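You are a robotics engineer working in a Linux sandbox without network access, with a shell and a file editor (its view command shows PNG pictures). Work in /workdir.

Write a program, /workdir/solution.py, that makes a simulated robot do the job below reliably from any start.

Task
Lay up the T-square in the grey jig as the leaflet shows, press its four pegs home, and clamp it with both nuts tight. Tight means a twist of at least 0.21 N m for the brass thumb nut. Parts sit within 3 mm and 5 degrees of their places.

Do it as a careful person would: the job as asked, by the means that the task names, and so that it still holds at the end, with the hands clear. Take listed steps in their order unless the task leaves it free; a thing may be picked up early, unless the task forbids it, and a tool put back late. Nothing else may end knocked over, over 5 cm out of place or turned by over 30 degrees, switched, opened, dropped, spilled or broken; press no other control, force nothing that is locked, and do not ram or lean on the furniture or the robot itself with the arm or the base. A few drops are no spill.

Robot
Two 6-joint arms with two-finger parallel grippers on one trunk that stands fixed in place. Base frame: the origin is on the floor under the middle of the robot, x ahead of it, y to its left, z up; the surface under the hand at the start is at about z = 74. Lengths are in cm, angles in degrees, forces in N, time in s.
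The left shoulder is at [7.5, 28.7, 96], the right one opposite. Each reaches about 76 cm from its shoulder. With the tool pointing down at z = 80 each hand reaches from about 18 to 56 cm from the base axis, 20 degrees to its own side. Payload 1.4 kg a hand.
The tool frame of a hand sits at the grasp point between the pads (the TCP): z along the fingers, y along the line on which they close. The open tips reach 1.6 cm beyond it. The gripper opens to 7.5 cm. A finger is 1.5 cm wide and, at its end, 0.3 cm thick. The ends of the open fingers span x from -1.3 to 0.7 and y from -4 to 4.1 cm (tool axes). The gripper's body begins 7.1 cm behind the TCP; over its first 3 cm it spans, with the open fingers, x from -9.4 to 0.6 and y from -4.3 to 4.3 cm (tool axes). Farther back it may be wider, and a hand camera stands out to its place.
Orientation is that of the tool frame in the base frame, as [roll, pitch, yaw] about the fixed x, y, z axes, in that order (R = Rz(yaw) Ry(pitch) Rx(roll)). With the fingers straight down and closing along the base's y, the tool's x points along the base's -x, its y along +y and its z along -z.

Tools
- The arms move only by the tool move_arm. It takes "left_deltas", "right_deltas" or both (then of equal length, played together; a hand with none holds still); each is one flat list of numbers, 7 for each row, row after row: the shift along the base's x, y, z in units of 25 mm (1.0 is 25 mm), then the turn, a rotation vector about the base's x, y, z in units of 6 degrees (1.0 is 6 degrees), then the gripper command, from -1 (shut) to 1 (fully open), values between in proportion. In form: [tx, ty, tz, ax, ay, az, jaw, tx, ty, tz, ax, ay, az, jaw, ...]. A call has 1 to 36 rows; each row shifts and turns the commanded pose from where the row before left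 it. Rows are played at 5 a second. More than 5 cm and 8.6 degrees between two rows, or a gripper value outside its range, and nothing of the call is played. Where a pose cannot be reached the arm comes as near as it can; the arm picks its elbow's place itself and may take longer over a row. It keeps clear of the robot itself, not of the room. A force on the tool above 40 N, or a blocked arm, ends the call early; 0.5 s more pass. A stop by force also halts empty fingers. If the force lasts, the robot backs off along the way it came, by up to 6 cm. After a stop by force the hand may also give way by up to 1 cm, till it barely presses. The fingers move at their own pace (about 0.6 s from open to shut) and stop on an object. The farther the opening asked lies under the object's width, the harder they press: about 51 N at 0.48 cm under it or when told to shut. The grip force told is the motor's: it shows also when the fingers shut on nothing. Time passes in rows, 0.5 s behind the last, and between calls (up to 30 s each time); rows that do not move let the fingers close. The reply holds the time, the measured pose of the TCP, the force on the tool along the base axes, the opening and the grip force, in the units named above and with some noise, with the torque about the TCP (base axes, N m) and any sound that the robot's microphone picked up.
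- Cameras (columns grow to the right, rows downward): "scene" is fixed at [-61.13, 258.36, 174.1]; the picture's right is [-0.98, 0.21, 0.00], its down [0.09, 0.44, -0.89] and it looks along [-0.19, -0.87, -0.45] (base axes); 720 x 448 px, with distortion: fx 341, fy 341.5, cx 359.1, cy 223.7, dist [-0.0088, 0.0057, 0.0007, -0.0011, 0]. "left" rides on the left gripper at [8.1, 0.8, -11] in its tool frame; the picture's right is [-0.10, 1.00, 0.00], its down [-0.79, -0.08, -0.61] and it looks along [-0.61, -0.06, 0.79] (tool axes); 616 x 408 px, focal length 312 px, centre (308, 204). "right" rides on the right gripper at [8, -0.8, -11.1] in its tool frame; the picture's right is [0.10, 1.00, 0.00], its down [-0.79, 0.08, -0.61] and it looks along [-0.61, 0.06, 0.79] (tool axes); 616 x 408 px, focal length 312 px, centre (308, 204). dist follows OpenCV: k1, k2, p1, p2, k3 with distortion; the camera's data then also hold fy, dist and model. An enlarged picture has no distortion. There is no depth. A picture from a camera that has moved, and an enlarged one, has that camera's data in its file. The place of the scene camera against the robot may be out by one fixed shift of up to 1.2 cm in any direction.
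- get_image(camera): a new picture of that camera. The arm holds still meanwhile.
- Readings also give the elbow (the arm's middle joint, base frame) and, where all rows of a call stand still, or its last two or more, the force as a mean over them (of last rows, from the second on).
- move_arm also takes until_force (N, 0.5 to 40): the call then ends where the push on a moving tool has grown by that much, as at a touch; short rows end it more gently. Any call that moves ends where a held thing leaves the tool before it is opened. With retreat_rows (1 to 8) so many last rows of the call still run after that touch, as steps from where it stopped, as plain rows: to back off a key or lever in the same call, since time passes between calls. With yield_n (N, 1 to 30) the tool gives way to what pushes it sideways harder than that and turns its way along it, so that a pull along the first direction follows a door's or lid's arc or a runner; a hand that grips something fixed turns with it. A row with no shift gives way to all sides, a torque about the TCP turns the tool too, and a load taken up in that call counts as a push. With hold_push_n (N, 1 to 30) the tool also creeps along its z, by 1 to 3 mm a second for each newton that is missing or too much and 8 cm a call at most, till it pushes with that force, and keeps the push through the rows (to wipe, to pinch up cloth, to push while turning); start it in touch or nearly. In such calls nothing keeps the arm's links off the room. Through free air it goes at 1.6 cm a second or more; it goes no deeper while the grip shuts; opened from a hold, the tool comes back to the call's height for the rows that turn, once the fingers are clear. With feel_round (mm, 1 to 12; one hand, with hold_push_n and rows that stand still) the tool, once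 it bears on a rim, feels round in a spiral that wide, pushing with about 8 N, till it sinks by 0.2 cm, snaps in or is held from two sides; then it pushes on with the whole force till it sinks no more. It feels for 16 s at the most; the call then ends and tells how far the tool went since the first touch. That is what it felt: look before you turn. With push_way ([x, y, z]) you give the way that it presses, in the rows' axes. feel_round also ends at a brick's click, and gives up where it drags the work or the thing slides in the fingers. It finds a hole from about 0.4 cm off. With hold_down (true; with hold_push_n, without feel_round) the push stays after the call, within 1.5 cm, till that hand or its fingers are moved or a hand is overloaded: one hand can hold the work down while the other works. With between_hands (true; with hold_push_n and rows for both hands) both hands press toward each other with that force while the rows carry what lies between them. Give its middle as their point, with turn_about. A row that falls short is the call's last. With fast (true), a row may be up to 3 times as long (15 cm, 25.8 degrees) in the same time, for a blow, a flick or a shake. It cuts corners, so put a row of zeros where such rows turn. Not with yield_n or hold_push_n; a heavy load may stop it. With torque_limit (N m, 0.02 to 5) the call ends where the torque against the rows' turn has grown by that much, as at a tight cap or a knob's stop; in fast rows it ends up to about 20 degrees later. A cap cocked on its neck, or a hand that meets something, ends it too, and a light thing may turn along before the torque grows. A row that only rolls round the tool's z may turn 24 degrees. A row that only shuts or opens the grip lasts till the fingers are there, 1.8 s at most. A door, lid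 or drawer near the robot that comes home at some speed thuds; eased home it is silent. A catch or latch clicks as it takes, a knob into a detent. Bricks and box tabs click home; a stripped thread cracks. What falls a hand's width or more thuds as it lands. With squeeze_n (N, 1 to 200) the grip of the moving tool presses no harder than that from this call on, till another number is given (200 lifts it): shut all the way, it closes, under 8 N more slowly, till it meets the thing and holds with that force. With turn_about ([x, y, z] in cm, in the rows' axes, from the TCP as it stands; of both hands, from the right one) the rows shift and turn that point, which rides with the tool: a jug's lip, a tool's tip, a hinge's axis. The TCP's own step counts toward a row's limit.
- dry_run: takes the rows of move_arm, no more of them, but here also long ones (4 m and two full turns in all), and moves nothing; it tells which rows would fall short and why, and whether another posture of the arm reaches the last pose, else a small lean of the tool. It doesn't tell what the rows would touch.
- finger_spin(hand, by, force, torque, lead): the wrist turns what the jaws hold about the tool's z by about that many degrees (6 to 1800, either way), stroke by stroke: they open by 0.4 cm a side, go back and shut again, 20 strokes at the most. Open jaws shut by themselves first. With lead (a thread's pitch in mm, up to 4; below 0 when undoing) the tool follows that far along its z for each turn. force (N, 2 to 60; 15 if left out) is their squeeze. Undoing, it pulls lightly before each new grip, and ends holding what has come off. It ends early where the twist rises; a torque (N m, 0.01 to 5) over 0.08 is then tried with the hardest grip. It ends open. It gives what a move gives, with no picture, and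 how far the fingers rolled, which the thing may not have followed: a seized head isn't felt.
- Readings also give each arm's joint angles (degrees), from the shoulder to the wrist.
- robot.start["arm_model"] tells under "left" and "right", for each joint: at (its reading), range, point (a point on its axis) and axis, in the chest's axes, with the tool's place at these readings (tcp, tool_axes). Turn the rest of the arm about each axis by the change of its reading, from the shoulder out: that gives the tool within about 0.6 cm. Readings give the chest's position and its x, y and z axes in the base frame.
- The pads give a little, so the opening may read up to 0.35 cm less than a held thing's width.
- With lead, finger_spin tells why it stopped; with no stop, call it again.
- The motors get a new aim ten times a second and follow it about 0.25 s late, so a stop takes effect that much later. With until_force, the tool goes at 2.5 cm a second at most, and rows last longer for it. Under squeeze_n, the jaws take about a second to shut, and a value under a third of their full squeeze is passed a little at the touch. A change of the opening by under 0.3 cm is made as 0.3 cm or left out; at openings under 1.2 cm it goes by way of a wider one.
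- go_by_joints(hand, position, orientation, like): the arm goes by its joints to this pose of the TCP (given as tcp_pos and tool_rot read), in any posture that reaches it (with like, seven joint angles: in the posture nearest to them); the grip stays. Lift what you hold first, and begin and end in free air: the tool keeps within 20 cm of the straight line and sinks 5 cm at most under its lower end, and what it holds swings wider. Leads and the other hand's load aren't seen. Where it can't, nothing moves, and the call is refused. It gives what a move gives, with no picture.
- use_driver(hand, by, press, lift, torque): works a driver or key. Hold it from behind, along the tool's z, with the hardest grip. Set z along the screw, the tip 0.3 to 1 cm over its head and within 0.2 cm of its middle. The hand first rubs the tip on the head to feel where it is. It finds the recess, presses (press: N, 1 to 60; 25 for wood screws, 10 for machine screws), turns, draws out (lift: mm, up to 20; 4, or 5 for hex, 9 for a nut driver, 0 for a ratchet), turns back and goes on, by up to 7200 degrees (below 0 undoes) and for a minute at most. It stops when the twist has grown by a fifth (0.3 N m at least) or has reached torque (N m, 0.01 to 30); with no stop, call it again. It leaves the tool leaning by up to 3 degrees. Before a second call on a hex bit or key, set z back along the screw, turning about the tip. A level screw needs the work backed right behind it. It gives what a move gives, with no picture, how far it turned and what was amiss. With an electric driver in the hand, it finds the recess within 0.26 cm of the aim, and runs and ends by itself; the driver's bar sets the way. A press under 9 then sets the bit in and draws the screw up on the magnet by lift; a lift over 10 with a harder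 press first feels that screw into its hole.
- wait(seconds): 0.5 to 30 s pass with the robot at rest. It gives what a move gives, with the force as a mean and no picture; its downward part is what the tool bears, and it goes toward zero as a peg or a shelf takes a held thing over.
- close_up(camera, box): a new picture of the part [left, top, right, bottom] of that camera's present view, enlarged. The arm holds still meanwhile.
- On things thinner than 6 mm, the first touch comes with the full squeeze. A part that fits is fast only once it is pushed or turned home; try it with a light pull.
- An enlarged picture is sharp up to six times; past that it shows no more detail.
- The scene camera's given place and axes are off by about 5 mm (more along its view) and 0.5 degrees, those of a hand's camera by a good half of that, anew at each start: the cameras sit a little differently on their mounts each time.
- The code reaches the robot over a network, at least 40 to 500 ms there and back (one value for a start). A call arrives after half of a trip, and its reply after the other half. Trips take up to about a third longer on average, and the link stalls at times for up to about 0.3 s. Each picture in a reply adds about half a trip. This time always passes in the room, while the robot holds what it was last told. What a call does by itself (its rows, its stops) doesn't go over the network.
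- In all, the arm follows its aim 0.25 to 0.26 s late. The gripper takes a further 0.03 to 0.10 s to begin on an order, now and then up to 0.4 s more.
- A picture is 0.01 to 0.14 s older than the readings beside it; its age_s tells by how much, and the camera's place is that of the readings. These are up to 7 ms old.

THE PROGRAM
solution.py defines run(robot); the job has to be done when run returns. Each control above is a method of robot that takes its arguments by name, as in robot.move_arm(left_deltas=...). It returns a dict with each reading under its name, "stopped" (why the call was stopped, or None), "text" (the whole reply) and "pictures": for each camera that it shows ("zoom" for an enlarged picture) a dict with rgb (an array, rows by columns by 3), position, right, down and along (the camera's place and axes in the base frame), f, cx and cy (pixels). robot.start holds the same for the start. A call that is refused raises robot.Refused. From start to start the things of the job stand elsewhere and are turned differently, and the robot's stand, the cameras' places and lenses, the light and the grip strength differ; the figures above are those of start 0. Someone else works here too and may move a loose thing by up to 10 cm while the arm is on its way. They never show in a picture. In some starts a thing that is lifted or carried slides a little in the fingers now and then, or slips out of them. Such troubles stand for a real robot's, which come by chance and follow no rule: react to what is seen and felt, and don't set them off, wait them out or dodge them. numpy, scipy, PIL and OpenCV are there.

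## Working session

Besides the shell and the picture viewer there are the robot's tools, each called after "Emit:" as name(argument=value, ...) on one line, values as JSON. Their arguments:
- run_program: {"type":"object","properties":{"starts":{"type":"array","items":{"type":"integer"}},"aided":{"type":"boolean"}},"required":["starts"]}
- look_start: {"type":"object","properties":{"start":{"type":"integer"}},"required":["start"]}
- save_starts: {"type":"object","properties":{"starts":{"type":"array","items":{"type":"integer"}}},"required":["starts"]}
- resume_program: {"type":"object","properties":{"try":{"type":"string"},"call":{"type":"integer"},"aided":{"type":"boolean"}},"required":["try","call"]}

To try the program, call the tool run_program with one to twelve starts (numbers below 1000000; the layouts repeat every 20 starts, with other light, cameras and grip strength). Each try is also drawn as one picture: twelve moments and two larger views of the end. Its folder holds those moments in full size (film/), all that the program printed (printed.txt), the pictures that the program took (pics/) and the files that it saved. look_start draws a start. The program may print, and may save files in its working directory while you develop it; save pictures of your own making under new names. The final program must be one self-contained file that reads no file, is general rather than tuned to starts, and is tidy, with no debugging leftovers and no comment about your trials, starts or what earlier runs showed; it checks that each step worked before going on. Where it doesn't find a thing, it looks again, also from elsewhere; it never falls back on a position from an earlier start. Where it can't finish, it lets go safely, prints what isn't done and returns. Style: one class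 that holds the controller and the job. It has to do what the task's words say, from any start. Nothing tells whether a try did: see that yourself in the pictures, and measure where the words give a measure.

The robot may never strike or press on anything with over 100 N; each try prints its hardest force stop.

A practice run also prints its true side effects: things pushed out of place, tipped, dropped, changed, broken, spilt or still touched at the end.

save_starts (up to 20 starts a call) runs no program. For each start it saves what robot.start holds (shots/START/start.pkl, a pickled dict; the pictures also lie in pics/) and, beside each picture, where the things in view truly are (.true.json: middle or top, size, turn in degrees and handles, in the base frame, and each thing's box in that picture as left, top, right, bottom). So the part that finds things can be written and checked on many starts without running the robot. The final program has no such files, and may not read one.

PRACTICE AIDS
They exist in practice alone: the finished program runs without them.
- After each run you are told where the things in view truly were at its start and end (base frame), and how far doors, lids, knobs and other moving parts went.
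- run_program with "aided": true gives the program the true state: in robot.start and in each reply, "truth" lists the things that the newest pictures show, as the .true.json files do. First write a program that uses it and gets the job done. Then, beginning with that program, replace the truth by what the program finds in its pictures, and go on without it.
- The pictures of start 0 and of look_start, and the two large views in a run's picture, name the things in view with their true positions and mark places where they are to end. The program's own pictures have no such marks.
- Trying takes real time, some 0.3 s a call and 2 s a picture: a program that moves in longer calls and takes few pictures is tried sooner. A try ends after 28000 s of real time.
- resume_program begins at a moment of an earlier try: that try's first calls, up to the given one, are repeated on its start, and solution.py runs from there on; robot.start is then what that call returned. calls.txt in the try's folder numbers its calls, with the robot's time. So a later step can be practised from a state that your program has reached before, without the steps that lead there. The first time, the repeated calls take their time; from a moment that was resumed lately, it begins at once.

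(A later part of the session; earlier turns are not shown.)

```bash
cd /workdir && ls && wc -l src/*.py && cat mk.sh && cat ed.py
```

```text
__pycache__
cal.pkl
common.py
dev.py
devhook.py
drop.py
e1.py
e2.py
e3.py
e4.py
e5.py
ed.py
exp.py
exp_drop_tail.py
exp_full.py
exp_full_tail.py
exp_nut.py
exp_strip_tail.py
fing.pkl
jigfit.pkl
kin.py
last.py
lg.sh
lib0.py
lib1.py
logs.py
meas.py
meas2.py
meas3.py
mk.sh
o1.txt
o2.txt
off.py
p1.py
p2.py
p3.py
p4.py
pics
plot.py
re_.py
runs
sets.pkl
shots
show.py
solution.py
src
src_052
src_ctx10a
src_ctx5
src_ctx6a
src_ctx7a
src_ctx8a
src_ctx9a
start0
t1.py
t10.py
t11.py
t12.py
t13.py
t14.py
t15.py
t16.py
t2.py
t20.py
t21.py
t22.py
t23.py
t24.py
t25.py
t26.py
t27.py
t28.py
t29.py
t3.py
t30.py
t31.py
t32.py
t33.py
t34.py
t35.py
t36.py
t37.py
t38.py
t39.py
t4.py
t40.py
t41.py
t42.py
t43.py
t44.py
t45.py
t46.py
t47.py
t48.py
t49.py
t5.py
t6.py
t7.py
t8.py
t9.py
v
vis.py
vs.py
    96 src/a_geom.py
   210 src/b_shapes.py
   350 src/c_vision.py
    93 src/d_arm.py
   201 src/e_ctrl.py
    69 src/f_survey.py
   404 src/g_move.py
   465 src/h_job.py
  1888 total
# usage: sh mk.sh [checkpoint.pkl]
cat src/[a-h]_*.py > solution.py
if [ -n "$1" ]; then python - "$1" >> solution.py <<'P'
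import sys,base64,pickle
b=open(sys.argv[1],'rb').read(); print("\nSTATE=%r"%base64.b64encode(b)); print('call',pickle.loads(b)[0],file=sys.stderr)
P
else echo "STATE=None" >> solution.py; fi
cat devhook.py common.py exp.py >> solution.py
python -m py_compile solution.py
def sub(fn,old,new,count=1):
    fn='/workdir/'+fn; s=open(fn).read(); assert old in s,(fn,old); open(fn,'w').write(s.replace(old,new,count))
def cut(fn,a,b,new):
    fn='/workdir/'+fn; s=open(fn).read(); i=s.index(a); j=s.index(b,i) if b else len(s); open(fn,'w').write(s[:i]+new+s[j:])
A,B,C,D,E,F,G,H=('src/'+n+'.py' for n in 'a_geom b_shapes c_vision d_arm e_ctrl f_survey g_move h_job'.split())
```

```bash
cd /workdir && cat src/h_*.py
```

```text
    # ------------------------------------------------------------ laying up

    def every(self, kind):
        return [part for part in self.parts if part.kind.endswith(kind)]

    def next_part(self, kind, seat):
        """The part of this kind that is in a hand or astray, or else the loose one nearest to the seat."""
        loose = [part for part in self.every(kind) if part.seat is None]
        return min(loose, key=lambda part: norm((part.pose - self.jig.pose @ seat)[:3, 3])
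                   * (part.kind == kind and not part.lost and all(hand.held is not part for hand in self.hands)))

    def nudge(self, peg):
        """Pushes a peg that no grip can take toward the side where there is most room."""
        middle, others = apply(peg.pose, 0.4 * Z), self.around(peg)
        hand, choices = self.nearest_hand(middle), []
        heading = bearing(hand.arm, middle)
        for way, aside in itertools.product(ring(0, 0, 0, 1, 12), (-30, 0, 30)):
            axes = self.steepest(hand, apply(flat(*middle, heading), 3 * X), heading + aside, room=15)[:3, :3]
            start = pose(middle - 2 * way, axes) @ shift(-0.66, 0, -1.6)
            room = [self.clearance(shift(*far * way) @ start, 0, others) for far in (0, 2, 4)]
            room += [apart(placed(peg, shift(*2 * way + 0.4 * Z) @ peg.pose), thing) for thing in others]
            choices.append((min(room) + 0.2 * norm(np.cross(way, peg.pose[:3, 0])), shift(z=-0.3) @ start, 4 * way))
        self.park(self.other(hand))
        peg.lost = True
        self.shove(hand, *max(choices, key=lambda choice: choice[0])[1:])

    def drag(self, part, seat):
        """Drags a flat part that no grip can take, by its top, to where a grip promises best."""
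        others, top = self.around(part), apply(part.pose, part.size[2] * Z)

        def promise(way):
            stages = [placed(part, shift(*share * way + 0.5 * Z) @ part.pose) for share in (0.5, 1)]
            if min(apart(stage, thing) for stage in stages for thing in others) < 0:
                return -9
            return self.choose_grip(placed(part, shift(*way) @ part.pose), seat)[0] - 0.04 * norm(way)

        ways = apply(turn(Z, yaw_of(part.pose)), np.vstack([ring(0, 0, 0, far, 8) for far in (1.2, 3, 6)]))
        hand, way = self.nearest_hand(top), max(ways, key=promise)
        start = self.steepest(hand, top, bearing(hand.arm, top), room=20)
        hand.jaw, part.lost = -1.0, True
        self.park(self.other(hand))
        self.route(hand, shift(z=3) @ start)
        self.press(hand, start, -6 * Z)
        self.travel(hand, shift(*way) @ self.tool(hand), step=0.25, force=2.5 * unit(way) - 6 * Z)
        self.relax(hand)
        self.rise(hand, 4)
        part.pose = shift(*way) @ part.pose

    def stand_up(self, peg):
        """Lays a fallen peg on the jig's plate, takes it again aslant, and sets it on end there."""
        merit, hand, grip, peg.pose = self.choose_grip(peg, shift(z=0.5) @ FREE_SPOT)
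        if merit < 0.1 or lean_of(peg.pose) > 20:
            return self.nudge(peg)
        self.park(self.other(hand))
        self.pick(hand, peg, grip)
        self.put_back(hand)
        peg.pose = self.jig.pose @ FREE_SPOT
        hand = self.nearest_hand(peg.pose[:3, 3])
        self.park(self.other(hand))
        self.pick(hand, peg, tipped((-0.6, 0, 0.03), 0, 45))
        hand.grip = hand.grip @ ON_END
        recast(peg, "peg", peg.pose @ ON_END)
        self.put_back(hand)

    def make_ready(self, part, seat):
        """Finds a part that is astray and brings it to where it can be taken. Returns the hand and the grip."""
        for _ in range(4):
            if part.lost:
                (self.seek_peg if part.kind.endswith("peg") else self.seek)(part)
            if part.kind == "fallen peg":
                self.stand_up(part)
                continue
            merit, hand, grip, where = self.choose_grip(part, seat)
            if merit > 0.1:
                part.pose = where
                return hand, grip
            self.nudge(part) if part.kind == "peg" else self.drag(part, seat)
        raise RuntimeError(f"no hand can take the {part.kind} to its place")

    def fetch(self, part, seat, watched=False):
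        """Gets a part into a hand, while the other hand stands back or watches the seat.

        Returns the hand, and the seat turned to suit its grip.
        """
        hand = next((hand for hand in self.hands if hand.held is part), None)
        if hand and part.lost:
            with contextlib.suppress(RuntimeError):
                self.check_load(hand)
        if hand and (part.lost or part.kind == "fallen peg"):
            self.put_back(hand)
        if hand is None or hand.held is None:
            hand, grip = self.make_ready(part, seat)
        if watched:
            self.watch(self.other(hand), seat[:3, 3] + 2 * Z)
        else:
            self.park(self.other(hand))
        if hand.held is None:
            self.pick(hand, part, grip)
            self.check_load(hand)
        return hand, inv(self.jig.pose) @ self.best_turn(hand, part, self.jig.pose @ seat, inv(hand.grip), 0.8)[1]

    def off_seat(self, part, seat, marks):
        """How far the part's marks lie beside their places, and how far above them, at the most."""
        misses = apply(inv(self.jig.pose) @ part.pose, marks) - apply(seat, marks)
        return norm(misses[:, :2], axis=1).max(), misses[:, 2].max()

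    def insert(self, hand, seat, mouth, marks):
        """Lines the held part up over guides that begin at the height of mouth, and lowers it to a seat."""
        part, depth = hand.held, mouth - 0.07 - seat[2, 3]
        way = self.line_up(hand, shift(z=depth) @ seat, marks, 0.055)
        goal = shift(z=-depth) @ self.tool(hand, hand.angles + way * np.eye(6)[SHOULDER])
        self.dip(hand, way, np.clip(depth, 0.4, 0.8))
        if depth > 1:
            self.see_work(hand, marks)
            if self.off_seat(part, seat, marks)[1] > depth - 0.15:
                raise RuntimeError(f"the {part.kind} stands on the edge of its place")
            goal = self.jig.pose @ seat @ inv(hand.grip)
        self.press(hand, goal, -3 * Z, 0.25)
        self.see_work(hand, marks)
        tips_below = np.clip(-apply(inv(hand.grip), (0.66, 0, 1.6))[2], 0, 0.35)
        if self.off_seat(part, seat, marks)[1] > 0.36 + tips_below:
            raise RuntimeError(f"the {part.kind} does not lie flat in its place")

    def see_laid(self, shot, part, seat, reach):
        """Measures where a part lies in the jig, near a seat and at its height. Returns that pose."""
        known, part.seat, part.pose = part.seat, None, self.jig.pose @ seat
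        try:
            self.see_jig(shot)
            part.pose = self.jig.pose @ seat
            self.see_loose(shot, part, reach, 0.02)
        finally:
            part.seat = known
        found = inv(self.jig.pose) @ part.pose
        return flat(*found[:2, 3], seat[2, 3], yaw_of(found))

    def count_in(self, part, seat):
        """From now on the part belongs to the jig and moves with it."""
        part.seat, part.pose = seat, self.jig.pose @ seat

    def lay(self, kind, seat, mouth, marks, slack=0.25):
        """Lays a part at a seat in the jig, and sees that it lies there after letting go."""
        part, marks = self.next_part(kind, seat), np.outer(marks, X)
        hand, seat = self.fetch(part, seat)
        self.insert(hand, seat, mouth, marks)
        self.release(hand)
        for shot in self.second_looks(hand, part.pose[:3, 3], *[apply(part.pose, mark + AROUND) for mark in marks]):
            with contextlib.suppress(RuntimeError):
                found = self.see_laid(shot, part, seat, slack + 0.3)
                if self.off_seat(part, seat, marks)[0] < slack:
                    return self.count_in(part, seat if kind == "nut" else found)
        raise RuntimeError(f"the {kind} is not in its place")

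    def draw_jig(self):
        """Draws the jig nearer, since its far stud lies beyond the reach of both hands."""
        head = self.jig.home @ shift(y=HEAD)
        self.slide_jig(shift(-np.clip(head[0, 3] - 46, 0, 7)) @ head @ turn(Z, -9) @ shift(y=-HEAD))

    def rake(self, stem):
        """Hooks the shut finger tips behind the stem's tail and swings it about its head, toward the robot."""
        hand = self.nearest_hand(apply(stem.pose, TAIL * X))
        near = np.sign(apply(inv(stem.pose), hand.arm.points[0])[1])
        board = np.clip(apply(stem.pose, 8.4 * X)[2] - BATTEN, self.floor, self.floor + 0.5)
        hand.jaw = -1.0
        self.park(self.other(hand))

        def swung(degrees):
            head = flat(*apply(stem.pose, 8.4 * X)[:2], board + BATTEN, yaw_of(stem.pose) - near * degrees)
            return head @ turn(Y, -2.3) @ shift(-8.4)

        swings, grip = np.arange(-15, 45), tipped((-13, 0, 0.05), 0, 34)
        eases = np.array([self.ease(hand, stem, swung(swing), grip, 5.6) for swing in swings])
        swing = swings[eases > eases.max() - 0.3].mean()
        if swing > 0:
            tips = [apply(stem.pose, (-11, -near * behind, -0.35)) for behind in (4.0, 3.8, 3.6, 3.4)]
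            end, push = apply(swung(swing), (-11, -near * 2.3, -0.6)), 0 * Z
        else:   # too near for a hook: the tips drag it back by its top
            tips, end, push = [apply(stem.pose, (-12, 0, 0.5))], apply(swung(swing), (-12, 0, 0.5)), -7 * Z
        starts = [self.solve(hand, self.steepest(hand, tip, 8 * near)) for tip in tips]
        first = next((angles for angles, room in starts if room > 7), starts[-1][0])
        last = self.solve(hand, self.steepest(hand, end, 8 * near, room=20))[0]
        self.route(hand, self.tool(hand, self.raised(hand, first, 3)))
        self.dip(hand, (first - hand.angles)[SHOULDER], 0)
        self.play((hand, self.lead(hand, np.linspace(first, last, 24)[1:], 1.5 * unit(end - tips[0]) + push)), hold=2)
        self.relax(hand)
        self.rise(hand, 3)
        stem.pose = swung(swing)
        self.seek(stem)

    def lay_stem(self):
        """Lays the stem in the jig a little short of its stop, holding it by its tail."""
        stem, seat = self.every("stem")[0], shift(y=-2) @ STEM_SEAT
        if not any(hand.held for hand in self.hands):
            self.seek(stem)
            for enough in (0.6, 0.6, 0.5, 0.35, 0.2):
                if self.choose_grip(stem, seat)[0] > enough or apart(stem, self.jig) < 1:
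                    break
                self.rake(stem)
        self.lay("stem", seat, FENCE, (-11, -2), slack=1.0)

    def see_stem(self, hand, seat):
        """Measures the stem, which is expected at a seat, against the jig."""
        stem, head = self.every("stem")[0], apply(self.jig.pose, (0, HEAD, 4))
        self.count_in(stem, seat)
        self.route(hand, self.steepest(hand, head, -20 * hand.aside, shift(2, 0, -6)))
        shot = self.look(hand, apply(self.jig.pose, grid((-8, 8), (HEAD - 3, HEAD + 3), [4])))
        self.count_in(stem, self.see_laid(shot, stem, seat, 2.2))

    def push_stem_home(self):
        """Pushes the stem by its tail end against the stop at the head."""
        stem, hand = self.every("stem")[0], self.nearest_hand(apply(self.jig.pose, TAIL * Y))
        for beyond in (1.7, 2.1, 2.5):
            tail, short = stem.seat[1, 3] - 14, STEM_SEAT[1, 3] - stem.seat[1, 3]
            self.shove(hand, self.jig.pose @ tipped((0, tail - 2, 2.7), 90, 33), (short + beyond) * self.jig.pose[:3, 1])
            self.see_stem(hand, shift(y=short) @ stem.seat)
            if stem.seat[1, 3] > STEM_SEAT[1, 3] - 0.1:
                return
        raise RuntimeError("the stem does not lie against its stop")

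    def lay_filler(self, side):
        """Pushes the stem's head out of the bay on this side (1: the far one), and lays a filler there."""
        stem, hand = self.every("stem")[0], self.nearest_hand(apply(self.jig.pose, TAIL * Y))
        carrying = any(one.held for one in self.hands)
        if self.retries and not carrying:
            self.see_stem(hand, stem.seat)
        for attempt in range(4):
            inside, edge = side * apply(stem.seat, 12 * X)[0], apply(stem.seat, (8, -1.9 * side, 0))[0]
            if inside < (-0.15 if side > 0 else 0.1) or carrying:
                return self.lay("filler", shift(4.75 if side > 0 else -4.81, HEAD, 3.55), FENCE, (-2.85, 2.85))
            start, way = (edge + 1.3, inside + 1.0) if side > 0 else (edge - 2.0, inside + 1.7)
            self.shove(hand, self.jig.pose @ tipped((start, 7, 2.8), 0, 30), -side * (way + 0.3 * attempt) * self.jig.pose[:3, 0])
            self.see_stem(hand, STEM_SEAT)
        raise RuntimeError("the stem lies in the filler's way")

    def peg_seat(self, bore):
        """The seat of a peg, under the hole in the red cheek that is nearest to this place along the head."""
        holes = apply(self.every("red cheek")[0].seat, np.outer(BORES, X))
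        return shift(*holes[np.abs(holes[:, 0] - bore).argmin(), :2], PEG_HOME)

    def drive(self, hand):
        """Presses the held peg down ever harder, until it is heard to snap home, and lets go."""
        for force in range(7, 32, 4):
            if "snap" not in self.heard:
                self.play((hand, [hand.angles + self.effort(hand, hand.angles, -force * Z)]), hold=3)
        self.release(hand)

    def set_peg(self, bore):
        """Sets a peg into its hole, with the other hand watching from the side, and presses it down."""
        marks, peg = np.zeros((1, 3)), self.next_part("peg", self.peg_seat(bore))
        hand, seat = self.fetch(peg, shift(z=0.3) @ self.peg_seat(bore), watched=True)
        seat, self.heard = shift(z=-0.3) @ seat, ""
        self.dip(hand, self.line_up(hand, shift(z=STACK - 0.05 - PEG_HOME) @ seat, marks, 0.04, self.other(hand)), 0.8)
        self.see_jig(self.look(hand, box_of(peg, 2)))
        if self.off_seat(peg, seat, marks)[1] > 1.6:
            raise RuntimeError("the peg stands on the edge of its hole")
        self.press(hand, self.jig.pose @ shift(z=0.6) @ seat @ inv(hand.grip), -3 * Z, 0.25)
        self.drive(hand)
        self.count_in(peg, seat)

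    def see_proud(self, hand, part):
        """How far a peg or a nut stands above its seat."""
        for shot in self.second_looks(hand, part.pose[:3, 3], box_of(part, 2)):
            with contextlib.suppress(RuntimeError):
                self.see_jig(shot)
                return self.see_height(shot, part)
        raise RuntimeError(f"the {part.kind} is not at its place")

    def check_peg(self, bore):
        """Sees that a peg is home, and grips and presses it again while it is not."""
        peg = min(self.every("peg"), key=lambda peg: norm((peg.pose - self.jig.pose @ self.peg_seat(bore))[:3, 3]))
        hand = min(self.hands, key=lambda hand: norm((self.tool(hand) - peg.pose)[:3, 3]))
        for _ in range(3):
            proud = self.see_proud(hand, peg)
            if proud < (0.25 if "snap" in self.heard else 0.12):
                return
            _, hand, grip, where = self.choose_grip(placed(peg, shift(z=proud) @ peg.pose), shift(z=0.3) @ peg.seat)
            self.park(self.other(hand))
            hand.jaw, self.heard, hold = 2.6 / 3.75 - 1, "", inv(self.jig.pose) @ where @ grip
            self.route(hand, shift(z=2.5) @ self.jig.pose @ hold)
            self.see_jig(self.look(hand, box_of(peg, 2)))
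            self.travel(hand, self.jig.pose @ hold, step=0.8)
            self.grasp(hand, peg, self.jig.pose @ hold)
            self.drive(hand)
        raise RuntimeError("the peg does not go home")

    # ------------------------------------------------------------ clamping

    def nut_on(self, side):
        return max(self.every("nut"), key=lambda nut: side * nut.seat[0, 3])

    def choose_stroke(self, nut):
        """The hand, its first pose in the nut's frame, and the degrees of the longest easy stroke."""
        choices = []
        for hand in self.hands:
            headings = bearing(hand.arm, nut.pose[:3, 3]) - yaw_of(nut.pose) + span(90, 7.5)
            for tilt in range(14, 44, 4):
                grip = tipped((tilt / 60 - 0.8, 0, 0.75), 0, tilt)
                easy = [heading for heading in headings if self.ease(hand, nut, nut.pose @ turn(Z, heading), grip, 4.9) > 0.7]
                sweep = (len(easy) - 1) // 4 * 30
                if sweep > 0:
                    choices.append((sweep + 5 * hand.aside - 0.1 * tilt, hand, turn(Z, np.mean(easy) + sweep / 2) @ grip, sweep))
        if not choices:
            raise RuntimeError("no hand can turn the nut")
        return max(choices, key=lambda choice: choice[0])[1:]

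    def see_nut(self, hand, nut):
        """Shifts the jig to where a look at this nut puts it."""
        expected = nut.pose
        self.play((hand, []), hold=3)
        try:
            self.see_loose(self.look(hand, box_of(nut, 1)), nut, 1.0)
        finally:
            self.jig.lost = nut.lost
        self.put_jig(shift(*(nut.pose - expected)[:3, 3]) @ self.jig.pose)

    def swing(self, hand, nut, first, angles, **options):
        """Takes the tool round a nut, through these clockwise angles from its first pose."""
        path = [hand.angles]
        for angle in angles:
            path.append(self.solve(hand, nut.pose @ turn(Z, -angle) @ first, path[-1])[0])
        return self.play((hand, self.lead(hand, np.array(path[1:]))), **options)

    def work_nut(self, nut, squeeze, stroke):
        """Grips a nut again and again for a stroke, until stroke(hand, first pose, degrees) says enough."""
        hand, first, sweep = self.choose_stroke(nut)
        self.park(self.other(hand))
        hand.jaw = 4.9 / 3.75 - 1
        self.route(hand, shift(z=2.5) @ nut.pose @ first)
        self.see_nut(hand, nut)
        self.travel(hand, nut.pose @ first, step=0.8)
        for count in itertools.count(1):
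            if nut.turned > 1.6 * FREE_RUN:
                raise RuntimeError("the nut does not come down on the bar")
            want = self.solve(hand, nut.pose @ first, hand.angles)[0]
            self.settle(hand, want, self.leverage(hand, want, [nut.pose[:3, 3]], (0.6, 0.6, 1), 2), 0.24)
            self.set_jaw(0, hand, squeeze=squeeze)
            if not 2.5 < hand.width < 3.1:
                raise RuntimeError("the nut is not between the fingers")
            before = self.tool(hand)
            try:
                enough = stroke(hand, first, sweep)
            finally:
                made = -wrap(yaw_of(self.tool(hand) @ inv(before)) + 90) + 90
                nut.turned += made
                nut.seat[2, 3] = max(NUT_START - nut.turned / 360 * PITCH, NUT_HOME - 0.05)
                self.put_jig(self.jig.pose)
            self.anchor(hand, hand.angles)
            self.set_jaw(4.9, hand)
            if enough:
                break
            self.swing(hand, nut, first, np.linspace(made, 0, int(abs(made) / 15) + 3)[1:], fast=True)
            if count % 6 == 0:
                self.see_nut(hand, nut)
        self.rise(hand, 2.5)
        return hand

    def run_down(self, side, degrees=np.inf):
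        """Spins a nut down in a light grip, until it has made so many degrees in all or is snug."""
        nut = self.nut_on(side)

        def stroke(hand, first, sweep):
            left = degrees - nut.turned
            sweep = np.clip(left, 15, sweep)
            if nut.turned + sweep < FREE_RUN - 150:
                return self.swing(hand, nut, first, np.arange(15, sweep + 1, 15), fast=True)
            return self.swing(hand, nut, first, np.arange(7.5, sweep + 1, 7.5), torque_limit=0.13) or left < sweep + 15

        self.work_nut(nut, 10, stroke)

    def tighten(self, side):
        """Turns a nut on in a hard grip, by small steps, until the wrist reads the full twist."""
        nut = self.nut_on(side)

        def stroke(hand, first, sweep):
            angle, step = wrap(yaw_of(nut.pose @ first @ inv(self.tool(hand)))), 1.0
            while angle < sweep and hand.torque[2] < TIGHT:
                angle, before = angle + step, self.tool(hand)
                self.swing(hand, nut, first, [angle])
                step = min(step + 1, 3) if yaw_of(before @ inv(self.tool(hand))) > 0.7 * step else 1.0
            return hand.torque[2] >= TIGHT

        hand = self.work_nut(nut, 200, stroke)
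        if nut.seat[2, 3] + self.see_proud(hand, nut) > NUT_HOME + 0.3:
            raise RuntimeError("the nut is not down on the bar")

    def return_jig(self):
        if norm(gap(self.jig.home, self.jig.pose)[:2]) > 1.2:
            self.slide_jig(self.jig.home)

    # ------------------------------------------------------------ the job as a whole

    def steps(self):
        """Each step in words, its method and that method's arguments, in the leaflet's order."""
        return [("find the jig and the parts", self.find_things),
                ("draw the jig within reach", self.draw_jig),
                ("lay the dark cheek", self.lay, "dark cheek", shift(0, HEAD, BED), FENCE, (-7.2, 7.2)),
                ("lay the stem", self.lay_stem),
                ("push the stem to its stop", self.push_stem_home),
                ("lay the far filler", self.lay_filler, 1),
                ("lay the near filler", self.lay_filler, -1),
                ("lay the red cheek", self.lay, "red cheek", shift(0, HEAD, 4.05), FENCE, (-7.2, 7.2)),
                *[step for number, bore in enumerate(BORES[::-1], 1) for step in (
                    (f"set peg {number} in", self.set_peg, bore), (f"press peg {number} home", self.check_peg, bore))],
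                ("lay the bar", self.lay, "bar", shift(0, HEAD, STACK), STUD_TOP + 0.15, (-STUD, STUD)),
                ("set the far nut on", self.lay, "nut", shift(STUD, HEAD, NUT_START), STUD_TOP, [0]),
                ("set the near nut on", self.lay, "nut", shift(-STUD, HEAD, NUT_START), STUD_TOP, [0]),
                ("run the far nut down", self.run_down, 1, FREE_RUN),
                ("run the near nut down snug", self.run_down, -1),
                ("make the far nut snug", self.run_down, 1),
                ("tighten the far nut", self.tighten, 1),
                ("tighten the near nut", self.tighten, -1)]

    def regroup(self):
        """After a mishap: lets go of all but a carried part, lifts the hands and finds the jig again."""
        for hand in self.hands:
            self.anchor(hand, hand.angles)
            if hand.held and hand.width < hand.held.size[1] - 0.5:
                hand.held.lost, hand.held = True, None
            if not hand.held and hand.jaw == -1 and hand.width > 0.3:
                self.set_jaw(hand.width + 1.2, hand)
            if self.tool(hand)[2, 3] < self.floor + 11:
                self.rise(hand, 3.5)
        if self.jig.lost:
            self.seek_jig()

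    def empty_hands(self):
        for hand in self.hands:
            if hand.held:
                self.put_back(hand)

    def clear_hands(self):
        self.regroup()
        self.empty_hands()
        for hand in self.hands:
            self.park(hand)

    def attempt(self, name, step, *arguments):
        """Does a step, and after a mishap tries it again, at times with a fresh grip. Returns whether it is done."""
        for self.retries in range(TRIES):
            try:
                if self.retries:
                    self.regroup()
                if self.retries % 4 == 3:
                    self.empty_hands()
                step(*arguments)
                return True
            except (RuntimeError, ValueError, self.robot.Refused) as mishap:
                print(f"While trying to {name}: {mishap}.")
        return False

    def run(self):
        for hand in self.hands:
            self.find_mount(hand)
        undone = self.steps()
        while undone and self.attempt(*undone[0]):
            undone.pop(0)
        undone = [step[0] for step in undone]
        closing = [("put down what the hands hold", self.clear_hands)] * bool(undone)
        closing += [("slide the jig back", self.return_jig)] * (self.jig.home is not None)
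        undone += [step[0] for step in closing + [("take the hands away", self.clear_hands)] if not self.attempt(*step)]
        print("Not done: " + "; ".join(undone) + "." if undone else "The T-square is laid up, pegged and clamped.")


def run(robot):
    TSquareJob(robot).run()
```

```bash
cd /workdir && cat src/g_*.py
```

```text
    # ------------------------------------------------------------ following things

    def scene(self):
        return [self.jig] * (self.jig.pose is not None) + self.parts + self.fixtures

    def around(self, part):
        return [thing for thing in self.scene() if thing.shape is not part.shape]

    def put_jig(self, where):
        self.jig.pose = where
        for part in self.parts:
            if part.seat is not None:
                part.pose = where @ part.seat

    def track(self, shots, things, pivot, spread, shifts):
        """The share of their edges that is met, and the move that takes things to where the shots show them.

        The first shot is searched through these shifts, which are given in the pivot's frame.
        """
        shot, view, grippers = shots[0], shots[0].views[0], [self.gripper(hand) for hand in self.hands]
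        others = self.scene() + grippers
        points, along = map(np.vstack, zip(*[outline(thing, shot.camera[:3, 3], others) for thing in things]))
        seen = in_frame(view, pixels(view, apply(inv(shot.camera), points)))
        if seen.sum() < 10:
            return 0, np.eye(4)
        shifts = shifts @ pivot[:3, :3].T
        field = edge_field(view, cover(shot, view, [shot.gripper]), 1.5)
        merit = scan(shot, view, field, *thin(points[seen], along[seen], 250), shifts)
        merit = merit * (1 - 0.15 * (norm(shifts, axis=1) / (norm(shifts, axis=1).max() + 1e-9)) ** 2)
        lands = pixels(view, apply(inv(shot.camera), thin(points[seen], along[seen], 9)[0] + shifts[:, None]))
        coarse = [Record(camera=one.camera, views=one.views[:1]) for one in shots]
        best = 0, np.eye(4)
        for rank in range(5):
            peak = merit.argmax() if rank else norm(shifts, axis=1).argmin()
            merit[norm(lands - lands[peak], axis=2).max(1) < (4 if rank else 2)] = -1
            for rounds in ((3, 2.5, 2, 2), (7, 6, 5, 4, 4, 3, 3, 2, 2))[:1 + (rank in (1, 2))]:
                move = align(coarse, things, others, pivot, spread, rounds, shift(*shifts[peak]))[0]
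                move, met, _ = align(shots, things, others, pivot, spread, (2, 1.5, 1.5, 1, 1), move)
                if met > best[0] + 0.01:
                    best = met, move
            if rank and best[0] > 0.86:
                break
        return best

    def fit_jig(self, shot):
        """As track, for the jig with what lies in it."""
        things = [self.jig] + [part for part in self.parts if part.seat is not None]
        return self.track([shot], things, self.jig.pose @ shift(0, HEAD / 2, BED), (0.7, 0.7, 0.4, 0.6, 0.6, 2),
                          grid(span(1.2, 0.1), span(1.2, 0.1), [0]))

    def jig_move(self, shot):
        """The move that takes the jig to where the shot shows it."""
        met, move = self.fit_jig(shot)
        self.jig.lost = met < 0.5
        if self.jig.lost:
            raise RuntimeError("the jig is not where it was")
        return move

    def see_jig(self, shot):
        self.put_jig(self.jig_move(shot) @ self.jig.pose)

    def side_view(self, hand, part):
        """A shot of a part from the watching hand, its camera corrected by the jig in the picture."""
        shot = self.look(hand, box_of(part, 2.5))
        shot.camera = inv(self.jig_move(shot)) @ shot.camera
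        return shot

    def see_loose(self, shot, part, reach, rise=0.25):
        """Finds a part within reach of where it is expected, and by about rise above or below."""
        spread = 0.7, 0.7, rise, 2 * rise, 2 * rise, 3
        met, move = self.track([shot], [part], part.pose, spread,
                               grid(span(reach, 0.1), span(reach, 0.1), span(2 * rise, 0.125)))
        part.lost = met < (0.38 if part.kind == "fallen peg" else SEEN)
        if part.lost:
            raise RuntimeError(f"the {part.kind} is not where it was")
        part.pose = move @ part.pose

    def see_height(self, shot, part):
        """How far a peg or a nut in the jig stands above its seat."""
        met, move = self.track([shot], [part], part.pose, (0.03, 0.03, 1, 0.3, 0.3, 8), grid([0], [0], span(1.3, 0.03)))
        if met < 0.5:
            raise RuntimeError(f"the {part.kind} is not at its place")
        return (move @ part.pose - part.pose)[2, 3]

    def see_held(self, hand, *shots):
        """Measures how the held part sits in the fingers, where it may have slid or tipped."""
        part, pivot, fits = hand.held, self.tool(hand) @ shift(0.4, 0, 1.2), []
        for reach, tip in [(0.7, 0)] + [(1.4, tip) for tip in (3, -3, 6, -6, 12, -12, 20, -20)]:
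            part.pose = pivot @ turn(Y, tip) @ inv(pivot) @ self.tool(hand) @ hand.grip
            met, move = self.track(shots, [part], pivot, (0.3, 0.06, 0.3, 0.5, 2, 0.5),
                                   grid(span(reach, 0.07), [0], span(reach, 0.07)))
            fits.append((met - 0.006 * abs(tip), met, move @ part.pose))
            if met > (0.76 if part.size[0] > 10 else 0.6):
                break
        _, met, where = max(fits, key=lambda fit: fit[0])
        part.lost = met < SEEN
        hand.grip = hand.grip if part.lost else inv(self.tool(hand)) @ where
        part.pose = self.tool(hand) @ hand.grip
        if part.lost:
            raise RuntimeError(f"the {part.kind} is not as it was in the fingers")

    def check_load(self, hand):
        self.see_held(hand, self.look(hand, apply(self.tool(hand), grid((-3, 3), (-3, 3), (0, 3)))))

    def see_work(self, hand, marks, watcher=None):
        """Measures the jig and the held part against each other, most finely round the part's marks."""
        shot = self.look(hand, *[apply(hand.held.pose, mark + AROUND) for mark in marks])
        self.see_jig(shot)
        self.see_held(hand, *[self.side_view(watcher, hand.held)] if watcher else [], shot)

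    # ------------------------------------------------------------ moving things

    def clearance(self, tool, width, things, load=(), floor=np.inf):
        """How far a hand with this opening, and its load, keep from things and from the board or a lower floor."""
        movers = [Record(shape=gripper_shape(round(width, 1), True), pose=tool), *load]
        lowest = min(apply(mover.pose, corners)[:, 2].min() for mover in movers for corners, _ in mover.shape.solids)
        return min([lowest - min(self.floor, floor) + 0.6] + [apart(mover, thing) for mover in movers for thing in things])

    def raised(self, hand, angles, height):
        """These joint angles with the tool lifted by about so much, by the shoulder alone."""
        return angles + np.eye(6)[SHOULDER] * np.degrees(height / forward(hand.arm, angles)[1][2, SHOULDER])

    def rise(self, hand, height, step=1.0):
        """Lifts the tool straight up or, near the limits of the joints, by the shoulder alone."""
        goal = shift(z=height) @ self.tool(hand)
        if self.solve(hand, goal, hand.angles)[1] > 8:
            return self.travel(hand, goal, step=step)
        path = np.linspace(hand.angles, self.raised(hand, hand.angles, height), int(height / step) + 2)
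        self.play((hand, self.lead(hand, path[1:])), hold=2)

    def route(self, hand, goal):
        """Goes up, across and down to a tool pose, as low as the things on the way allow."""
        last, room = self.solve(hand, goal)
        if room < -6:
            raise RuntimeError(f"the {hand.side} hand cannot get to {goal[:3, 3].round(1)}")
        here, things = self.tool(hand), [thing for thing in self.scene() if thing is not hand.held]
        things += [self.gripper(other) for other in self.hands if other is not hand]
        width = max(hand.width, 3.75 * (hand.jaw + 1))
        for height in min(here[2, 3], goal[2, 3]) + np.arange(0, 20, 1.0):
            corners = [self.raised(hand, angles, max(height - end[2, 3], 0)) for angles, end in ((hand.angles, here), (last, goal))]
            count = max(norm((goal - here)[:3, 3]) / 2.5, np.abs(corners[1] - corners[0]).max() / 6)
            across = np.linspace(*corners, int(count) + 2)
            tools = (self.tool(hand, angles) for angles in across)
            if all(self.clearance(tool, width, things, [placed(hand.held, tool @ hand.grip)] if hand.held else []) > 1.3
                   for tool in tools):
                break
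        up, down = (np.linspace(a, b, int(np.ceil(np.abs(b - a).max() / 2)) + 1)[1:]
                    for a, b in ((hand.angles, corners[0]), (corners[1], last)))
        aims = self.lead(hand, np.vstack([up, across[1:], down]))
        for corner in (len(aims) - len(down), len(up)):
            aims[corner:corner] = aims[corner - 1:corner]
        self.play((hand, aims), hold=2)
        self.anchor(hand, hand.aim)

    def stand(self, hand, where):
        if norm((where - self.tool(hand))[:3, 3]) > 3:
            self.route(hand, where)

    def park(self, hand):
        self.stand(hand, pointing((36, 30 * hand.aside, 94), 0, 5))

    def watch(self, hand, place):
        """Puts a hand where its camera sees a place in the jig from its own side, out of the other's way."""
        hand.jaw = 1.0
        self.stand(hand, pointing(apply(self.jig.pose, place), -65 * hand.aside, 36) @ shift(5, 0, -24))

    def slide_jig(self, goal):
        """Slides the jig over the board, holding it by the fences at its head and at its tail."""
        holds = tipped((-7.9, HEAD, 2.5), 0, 5), tipped((0, TAIL - 0.6, 2.5), 90, 14)
        for hand, hold in zip(self.hands, holds):
            hand.jaw = 1.0
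            self.route(hand, shift(z=4) @ self.jig.pose @ hold)
            self.see_jig(self.look(hand))
            self.travel(hand, self.jig.pose @ hold, step=1)
        self.set_jaw(0, *self.hands)
        if any(abs(hand.width - 5.4) > 0.5 for hand in self.hands):
            raise RuntimeError("the jig's fences are not in the fingers")
        move = levelled(goal) @ inv(levelled(self.jig.pose))
        move[2, 3] = 0
        ends = [move @ self.tool(hand) for hand in self.hands]
        for pull in (3, 4, 5, 6):
            misses = [(end - self.tool(hand))[:3, 3] * (1, 1, 0) for hand, end in zip(self.hands, ends)]
            if norm(misses, axis=1).max() < 0.5:
                break
            plans = [(hand, self.lead(hand, self.trace(hand, [end], norm(miss) / 12 + 0.01), pull * miss / max(norm(miss), 0.5)))
                     for hand, end, miss in zip(self.hands, ends, misses)]
            self.play(*plans, hold=2)
        self.relax(*self.hands)
        self.set_jaw(7.5, *self.hands)
        self.put_jig(move @ self.jig.pose)
        for hand in self.hands[::-1]:
            self.rise(hand, 6, 2)
        self.see_jig(self.look(self.hands[0]))
        if norm(gap(goal, self.jig.pose)[:2]) > 1.2:
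            raise RuntimeError("the jig did not slide all the way")

    def room_for(self, part, tool, opening):
        """The clearance of a hand that is about to take a part."""
        return self.clearance(tool, opening, self.around(part), floor=box_of(part)[:, 2].min())

    def ease(self, hand, part, where, grip, opening):
        """How comfortable a grip is with the part at this pose: one at best, below zero if unfit."""
        tool = where @ grip
        if roll_of(hand.arm, tool) > 112:
            return -9
        angles, room = self.solve(hand, tool)
        room = min(room / 15, (angles[ELBOW] - ELBOW_STRAIGHT) / 36, 1)
        if room < 0:
            return room
        return room * min(self.room_for(placed(part, where), tool, opening) / 0.5, 1)

    def best_turn(self, hand, part, where, grip, gape):
        """The ease of a grip, and the part's pose, for the best of the turns at which it looks the same."""
        turns = [where @ turn(Z, yaw) for yaw in np.arange(0, 360, part.period)]
        eases = [(self.ease(hand, part, one, grip, width_of(part, grip) + gape), one) for one in turns]
        return max(eases, key=lambda one: one[0] - 0.002 * roll_of(hand.arm, one[1] @ grip))

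    def choose_grip(self, part, seat):
        """The merit, hand, grip and turned pose of the part that serve best where it lies and at its seat."""
        low, spots = GRIPS[part.kind]
        on_plate = abs((part.pose - self.jig.pose)[2, 3] - PLATE) < 0.5
        choices, lift = [], shift(z=0.4 * on_plate)     # the finger tips may touch the plate
        for hand in self.hands:
            for heading, spot, tilt in grid((0, 90)[:1 + (part.kind == "fallen peg")], spots, np.arange(2, 42, 4)):
                grip = turn(Z, heading) @ tipped((spot, 0, low), 0, tilt)
                lying, where = self.best_turn(hand, part, lift @ part.pose, grip, GAPES[-1])
                seated = self.best_turn(hand, part, self.jig.pose @ seat, grip, 0.8)[0] if lying > 0 else lying
                merit = 0.85 * min(lying, seated) + 0.15 * max(lying, seated) - 0.002 * tilt - 0.02 * spots.index(spot)
                choices.append((merit, hand, grip, inv(lift) @ where))
        chance = np.random.default_rng(self.retries)    # a retry gets a slightly different grip and view
        return max(choices, key=lambda choice: choice[0] * (1 + 0.03 * min(self.retries, 3) * chance.random()))

    def steepest(self, hand, place, heading, offset=shift(-0.66, 0, -1.6), room=10):
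        """The steepest tool pose, by offset from a place, that leaves the joints so many degrees of room."""
        tools = [pointing(place, heading, tilt) @ offset for tilt in range(10, 56)]
        return next((tool for tool in tools if self.solve(hand, tool)[1] > room), tools[-1])

    def views(self, hand, place, *details):
        """Shots of a place from above, from one side after another."""
        self.park(self.other(hand))
        for aside in (0, -35, 35):
            self.route(hand, self.steepest(hand, place, bearing(hand.arm, place) + aside, shift(5, 0, -18)))
            yield self.look(hand, *details)

    def second_looks(self, hand, place, *details):
        """A shot from where the hand is, and then others from above."""
        yield self.look(hand, *details)
        yield from self.views(hand, place, *details)

    def nearest_hand(self, place):
        return min(self.hands, key=lambda hand: norm(hand.arm.points[0] - place))

    def see_lying(self, shot, part, roughs):
        """The merit and pose of the best fit of a part near these rough poses, flat or propped up at a side or an end."""
        view, tip, fits = shot.views[0], np.degrees(np.arctan(BATTEN / part.size[0])), [(0, roughs[0])]
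        field, others = edge_field(view, cover(shot, view, [shot.gripper]), 1.0), self.around(part)
        for roll, pitch in [(0, 0), (0, tip), (0, -tip), (0, 2 * tip), (0, -2 * tip), (25, 0), (-25, 0)]:
            for rough in roughs:
                part.pose = rough @ turn(X, roll) @ turn(Y, pitch)
                met, move = self.track([shot], [part], part.pose, (1, 1, 0.4, 0.6 + abs(roll) / 5, 0.6 + min(abs(pitch), 5), 3),
                                       grid(span(1.2, 0.15), span(1.2, 0.15), [0]))
                part.pose = move @ part.pose
                if met > SEEN and lean_of(part.pose) < 40:
                    doubt = 0.05 * unsupported(part, others, self.floor) if part.lost else 0.003 * lean_of(part.pose)
                    for where in (part.pose @ turn(Z, yaw) for yaw in range(0, part.period, 180)):
                        fits.append((agreement(shot, field, placed(part, where), others + [shot.gripper]) - doubt, where))
            if max(merit for merit, _ in fits) > 0.62:
                break
        return max(fits, key=lambda fit: fit[0])

    def seek(self, part):
        """Looks for a part round the place where it should be, until one look is sure or two agree."""
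        others, expected, shots, guesses = [other for other in self.parts if other is not part], part.pose, [], []
        area = np.outer((1, 1), (-1, 1)) * (12 + part.size[0] / 2)
        for shot in self.views(self.nearest_hand(expected[:3, 3]), expected[:3, 3]):
            shots.append(shot)
            planes = [flat(*expected[:2, 3], self.floor + level) for level in LEVELS[:3 if len(shots) == 1 else None]]
            planes += [expected] * bool(1 < lean_of(expected) < 20 and expected[2, 3] < self.floor + STACK)
            finds = [search(shots, others + [above(self.jig, plane[2, 3])], part, plane, area, 1)[0] for plane in planes]
            finds.sort(key=lambda one: -one[0])
            merit, where = self.see_lying(shot, part, [where for merit, where in finds[:3] if merit > finds[0][0] - 0.15])
            confirmed = any(norm((where - guess)[:3, 3]) < 1.2 for guess in guesses)
            if merit > (0.4 if confirmed else 0.5 + 0.01 * lean_of(where)):
                part.pose, part.lost = where, False
                return
            part.pose = expected
            guesses += [where] * int(merit > 0.33)
        part.lost = True
        raise RuntimeError(f"the {part.kind} was not found")

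    def seek_peg(self, peg):
        """Looks for a peg round the place where it should be, on top of whatever is there."""
        middle = peg.pose[:3, 3]
        others = [part for part in self.parts if part is not peg]
        screens = [part for part in others if part.seat is None or part.kind == "peg"]
        places = surface([self.jig] + others, grid(*(centre + span(12, 0.3) for centre in middle[:2]), [self.floor]))
        shots = list(self.views(self.nearest_hand(middle), np.r_[middle[:2], self.floor]))
        merit, middle, yaw, lean = search_stray_peg(shots, screens, places)
        if merit < 0.75:
            raise RuntimeError("the peg was not found")
        if lean:
            recast(peg, "fallen peg", flat(*middle, yaw) @ turn(Y, lean - 90) @ shift(z=-0.4))
        else:
            recast(peg, "peg", shift(*middle - 1.45 * Z))

    def seek_jig(self):
        """Looks for the jig where it should be, and wherever its colours show."""
        expected = self.jig.pose
        for shot in self.views(next((hand for hand in self.hands if hand.held), self.hands[0]), expected[:3, 3]):
            fits = []
            for rough in [expected] + [found[0] for found in [self.spot_jig(shot, 0.4)] if found]:
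                self.put_jig(rough)
                met, move = self.fit_jig(shot)
                fits.append((met, move @ rough))
            met, where = max(fits, key=lambda fit: fit[0])
            self.jig.lost = met < 0.6
            self.put_jig(expected if self.jig.lost else where)
            if not self.jig.lost:
                return
        raise RuntimeError("the jig was not found")

    def press(self, hand, goal, force, step=0.35):
        """Goes slowly to a tool pose, and there builds up a push."""
        path = self.trace(hand, [goal], step)
        aims = self.lead(hand, path)
        self.play((hand, aims + [aims[-1] + self.effort(hand, path[-1], force * share) for share in np.linspace(0, 1, 5)]))

    def grasp(self, hand, part, goal):
        """Brings the open fingers from close by to a tool pose, and shuts them on a part."""
        want = self.solve(hand, goal, hand.angles)[0]
        self.settle(hand, want, self.leverage(hand, want, apply(goal, [(0, 0, 1.6)]), (0.6, 0.6, 1), 2), 0.08)
        askew = untwist(inv(self.tool(hand)) @ goal)
        self.set_jaw(0, hand)
        part.lost = not -0.5 < hand.width - width_of(part, inv(part.pose) @ goal) < 0.3
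        if part.lost:
            raise RuntimeError(f"the {part.kind} is not between the fingers")
        return askew

    def pick(self, hand, part, grip):
        """Takes a part up, with the tool at this pose in the part's frame."""
        tool, width = shift(z=0.4) @ part.pose @ grip, width_of(part, grip)
        hand.jaw = (width + max(GAPES, key=lambda gape: min(self.room_for(part, tool, width + gape), 0.25))) / 3.75 - 1
        self.route(hand, shift(z=3.5) @ part.pose @ grip)
        self.see_loose(self.look(hand, box_of(part, 1.5)), part, 1.8)
        self.travel(hand, shift(z=0.2) @ part.pose @ grip, step=0.8)
        self.see_loose(self.look(hand, apply(self.tool(hand), grid((-3, 3), (-3, 3), [1.6]))), part, 0.4)
        askew = self.grasp(hand, part, part.pose @ grip)
        hand.held, hand.grip, part.home = part, twist(askew * (1, 0, 1, 0, 1, 0)) @ inv(grip), part.pose
        self.rise(hand, 2.5, 0.6)

    def line_up(self, hand, entry, marks, within, watcher=None):
        """Hovers where the shoulder alone, going down, takes the held part to a pose in the jig.

        marks are the points of the part that have to meet their guides. Returns the shoulder's way.
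        """
        for attempt in range(6):
            want, room = self.solve(hand, self.jig.pose @ entry @ inv(hand.grip))
            if room < 1:
                break
            rates = self.leverage(hand, want, apply(self.jig.pose @ entry, marks))
            arc = rates[:, SHOULDER]
            way = arc @ rates @ (want - hand.angles) / (arc @ arc)
            rates = rates - 0.88 * np.outer(arc, arc @ rates) / (arc @ arc)
            want = self.raised(hand, want, 1.0)
            miss = norm(rates @ (want - hand.angles))
            if attempt > 1 and miss < (within + 0.015 * attempt if attempt < 5 else 0.2):
                return way
            if attempt == 0:
                self.route(hand, shift(z=0.9) @ self.tool(hand, want))
            else:
                self.settle(hand, want, rates, within)
            self.see_work(hand, marks, watcher)
        raise RuntimeError(f"the {hand.held.kind} does not come into line over its place")

    def dip(self, hand, way, depth):
        """Turns the shoulder alone by way, and on till the tool should be lower by depth."""
        goal = self.raised(hand, hand.angles + way * np.eye(6)[SHOULDER], -depth)
        self.play((hand, self.lead(hand, np.linspace(hand.angles, goal, 9)[1:])), hold=2)

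    def release(self, hand):
        self.relax(hand)
        hand.held = None
        self.set_jaw(hand.width + 0.9, hand)
        self.rise(hand, 3)

    def put_back(self, hand):
        """Lays the held part down where it was taken from; a peg, on the free spot of the jig."""
        part = hand.held
        above = shift(z=0.5) @ (self.jig.pose @ FREE_SPOT if part.kind.endswith("peg") else part.home)
        goal = shift(z=-0.5) @ self.best_turn(hand, part, above, inv(hand.grip), 0.8)[1] @ inv(hand.grip)
        self.route(hand, shift(z=2.5) @ goal)
        self.press(hand, goal, -2 * Z)
        self.release(hand)
        part.pose = goal @ hand.grip

    def shove(self, hand, start, way):
        """Sets the shut finger tips down at a tool pose and pushes them along a level way and back."""
        hand.jaw = -1.0
        self.route(hand, shift(z=3) @ start)
        self.travel(hand, start, step=0.8)
        self.travel(hand, shift(*way) @ start, step=0.3)
        self.travel(hand, shift(*-0.8 * unit(way)) @ self.tool(hand), step=0.4)
        self.rise(hand, 4)
```

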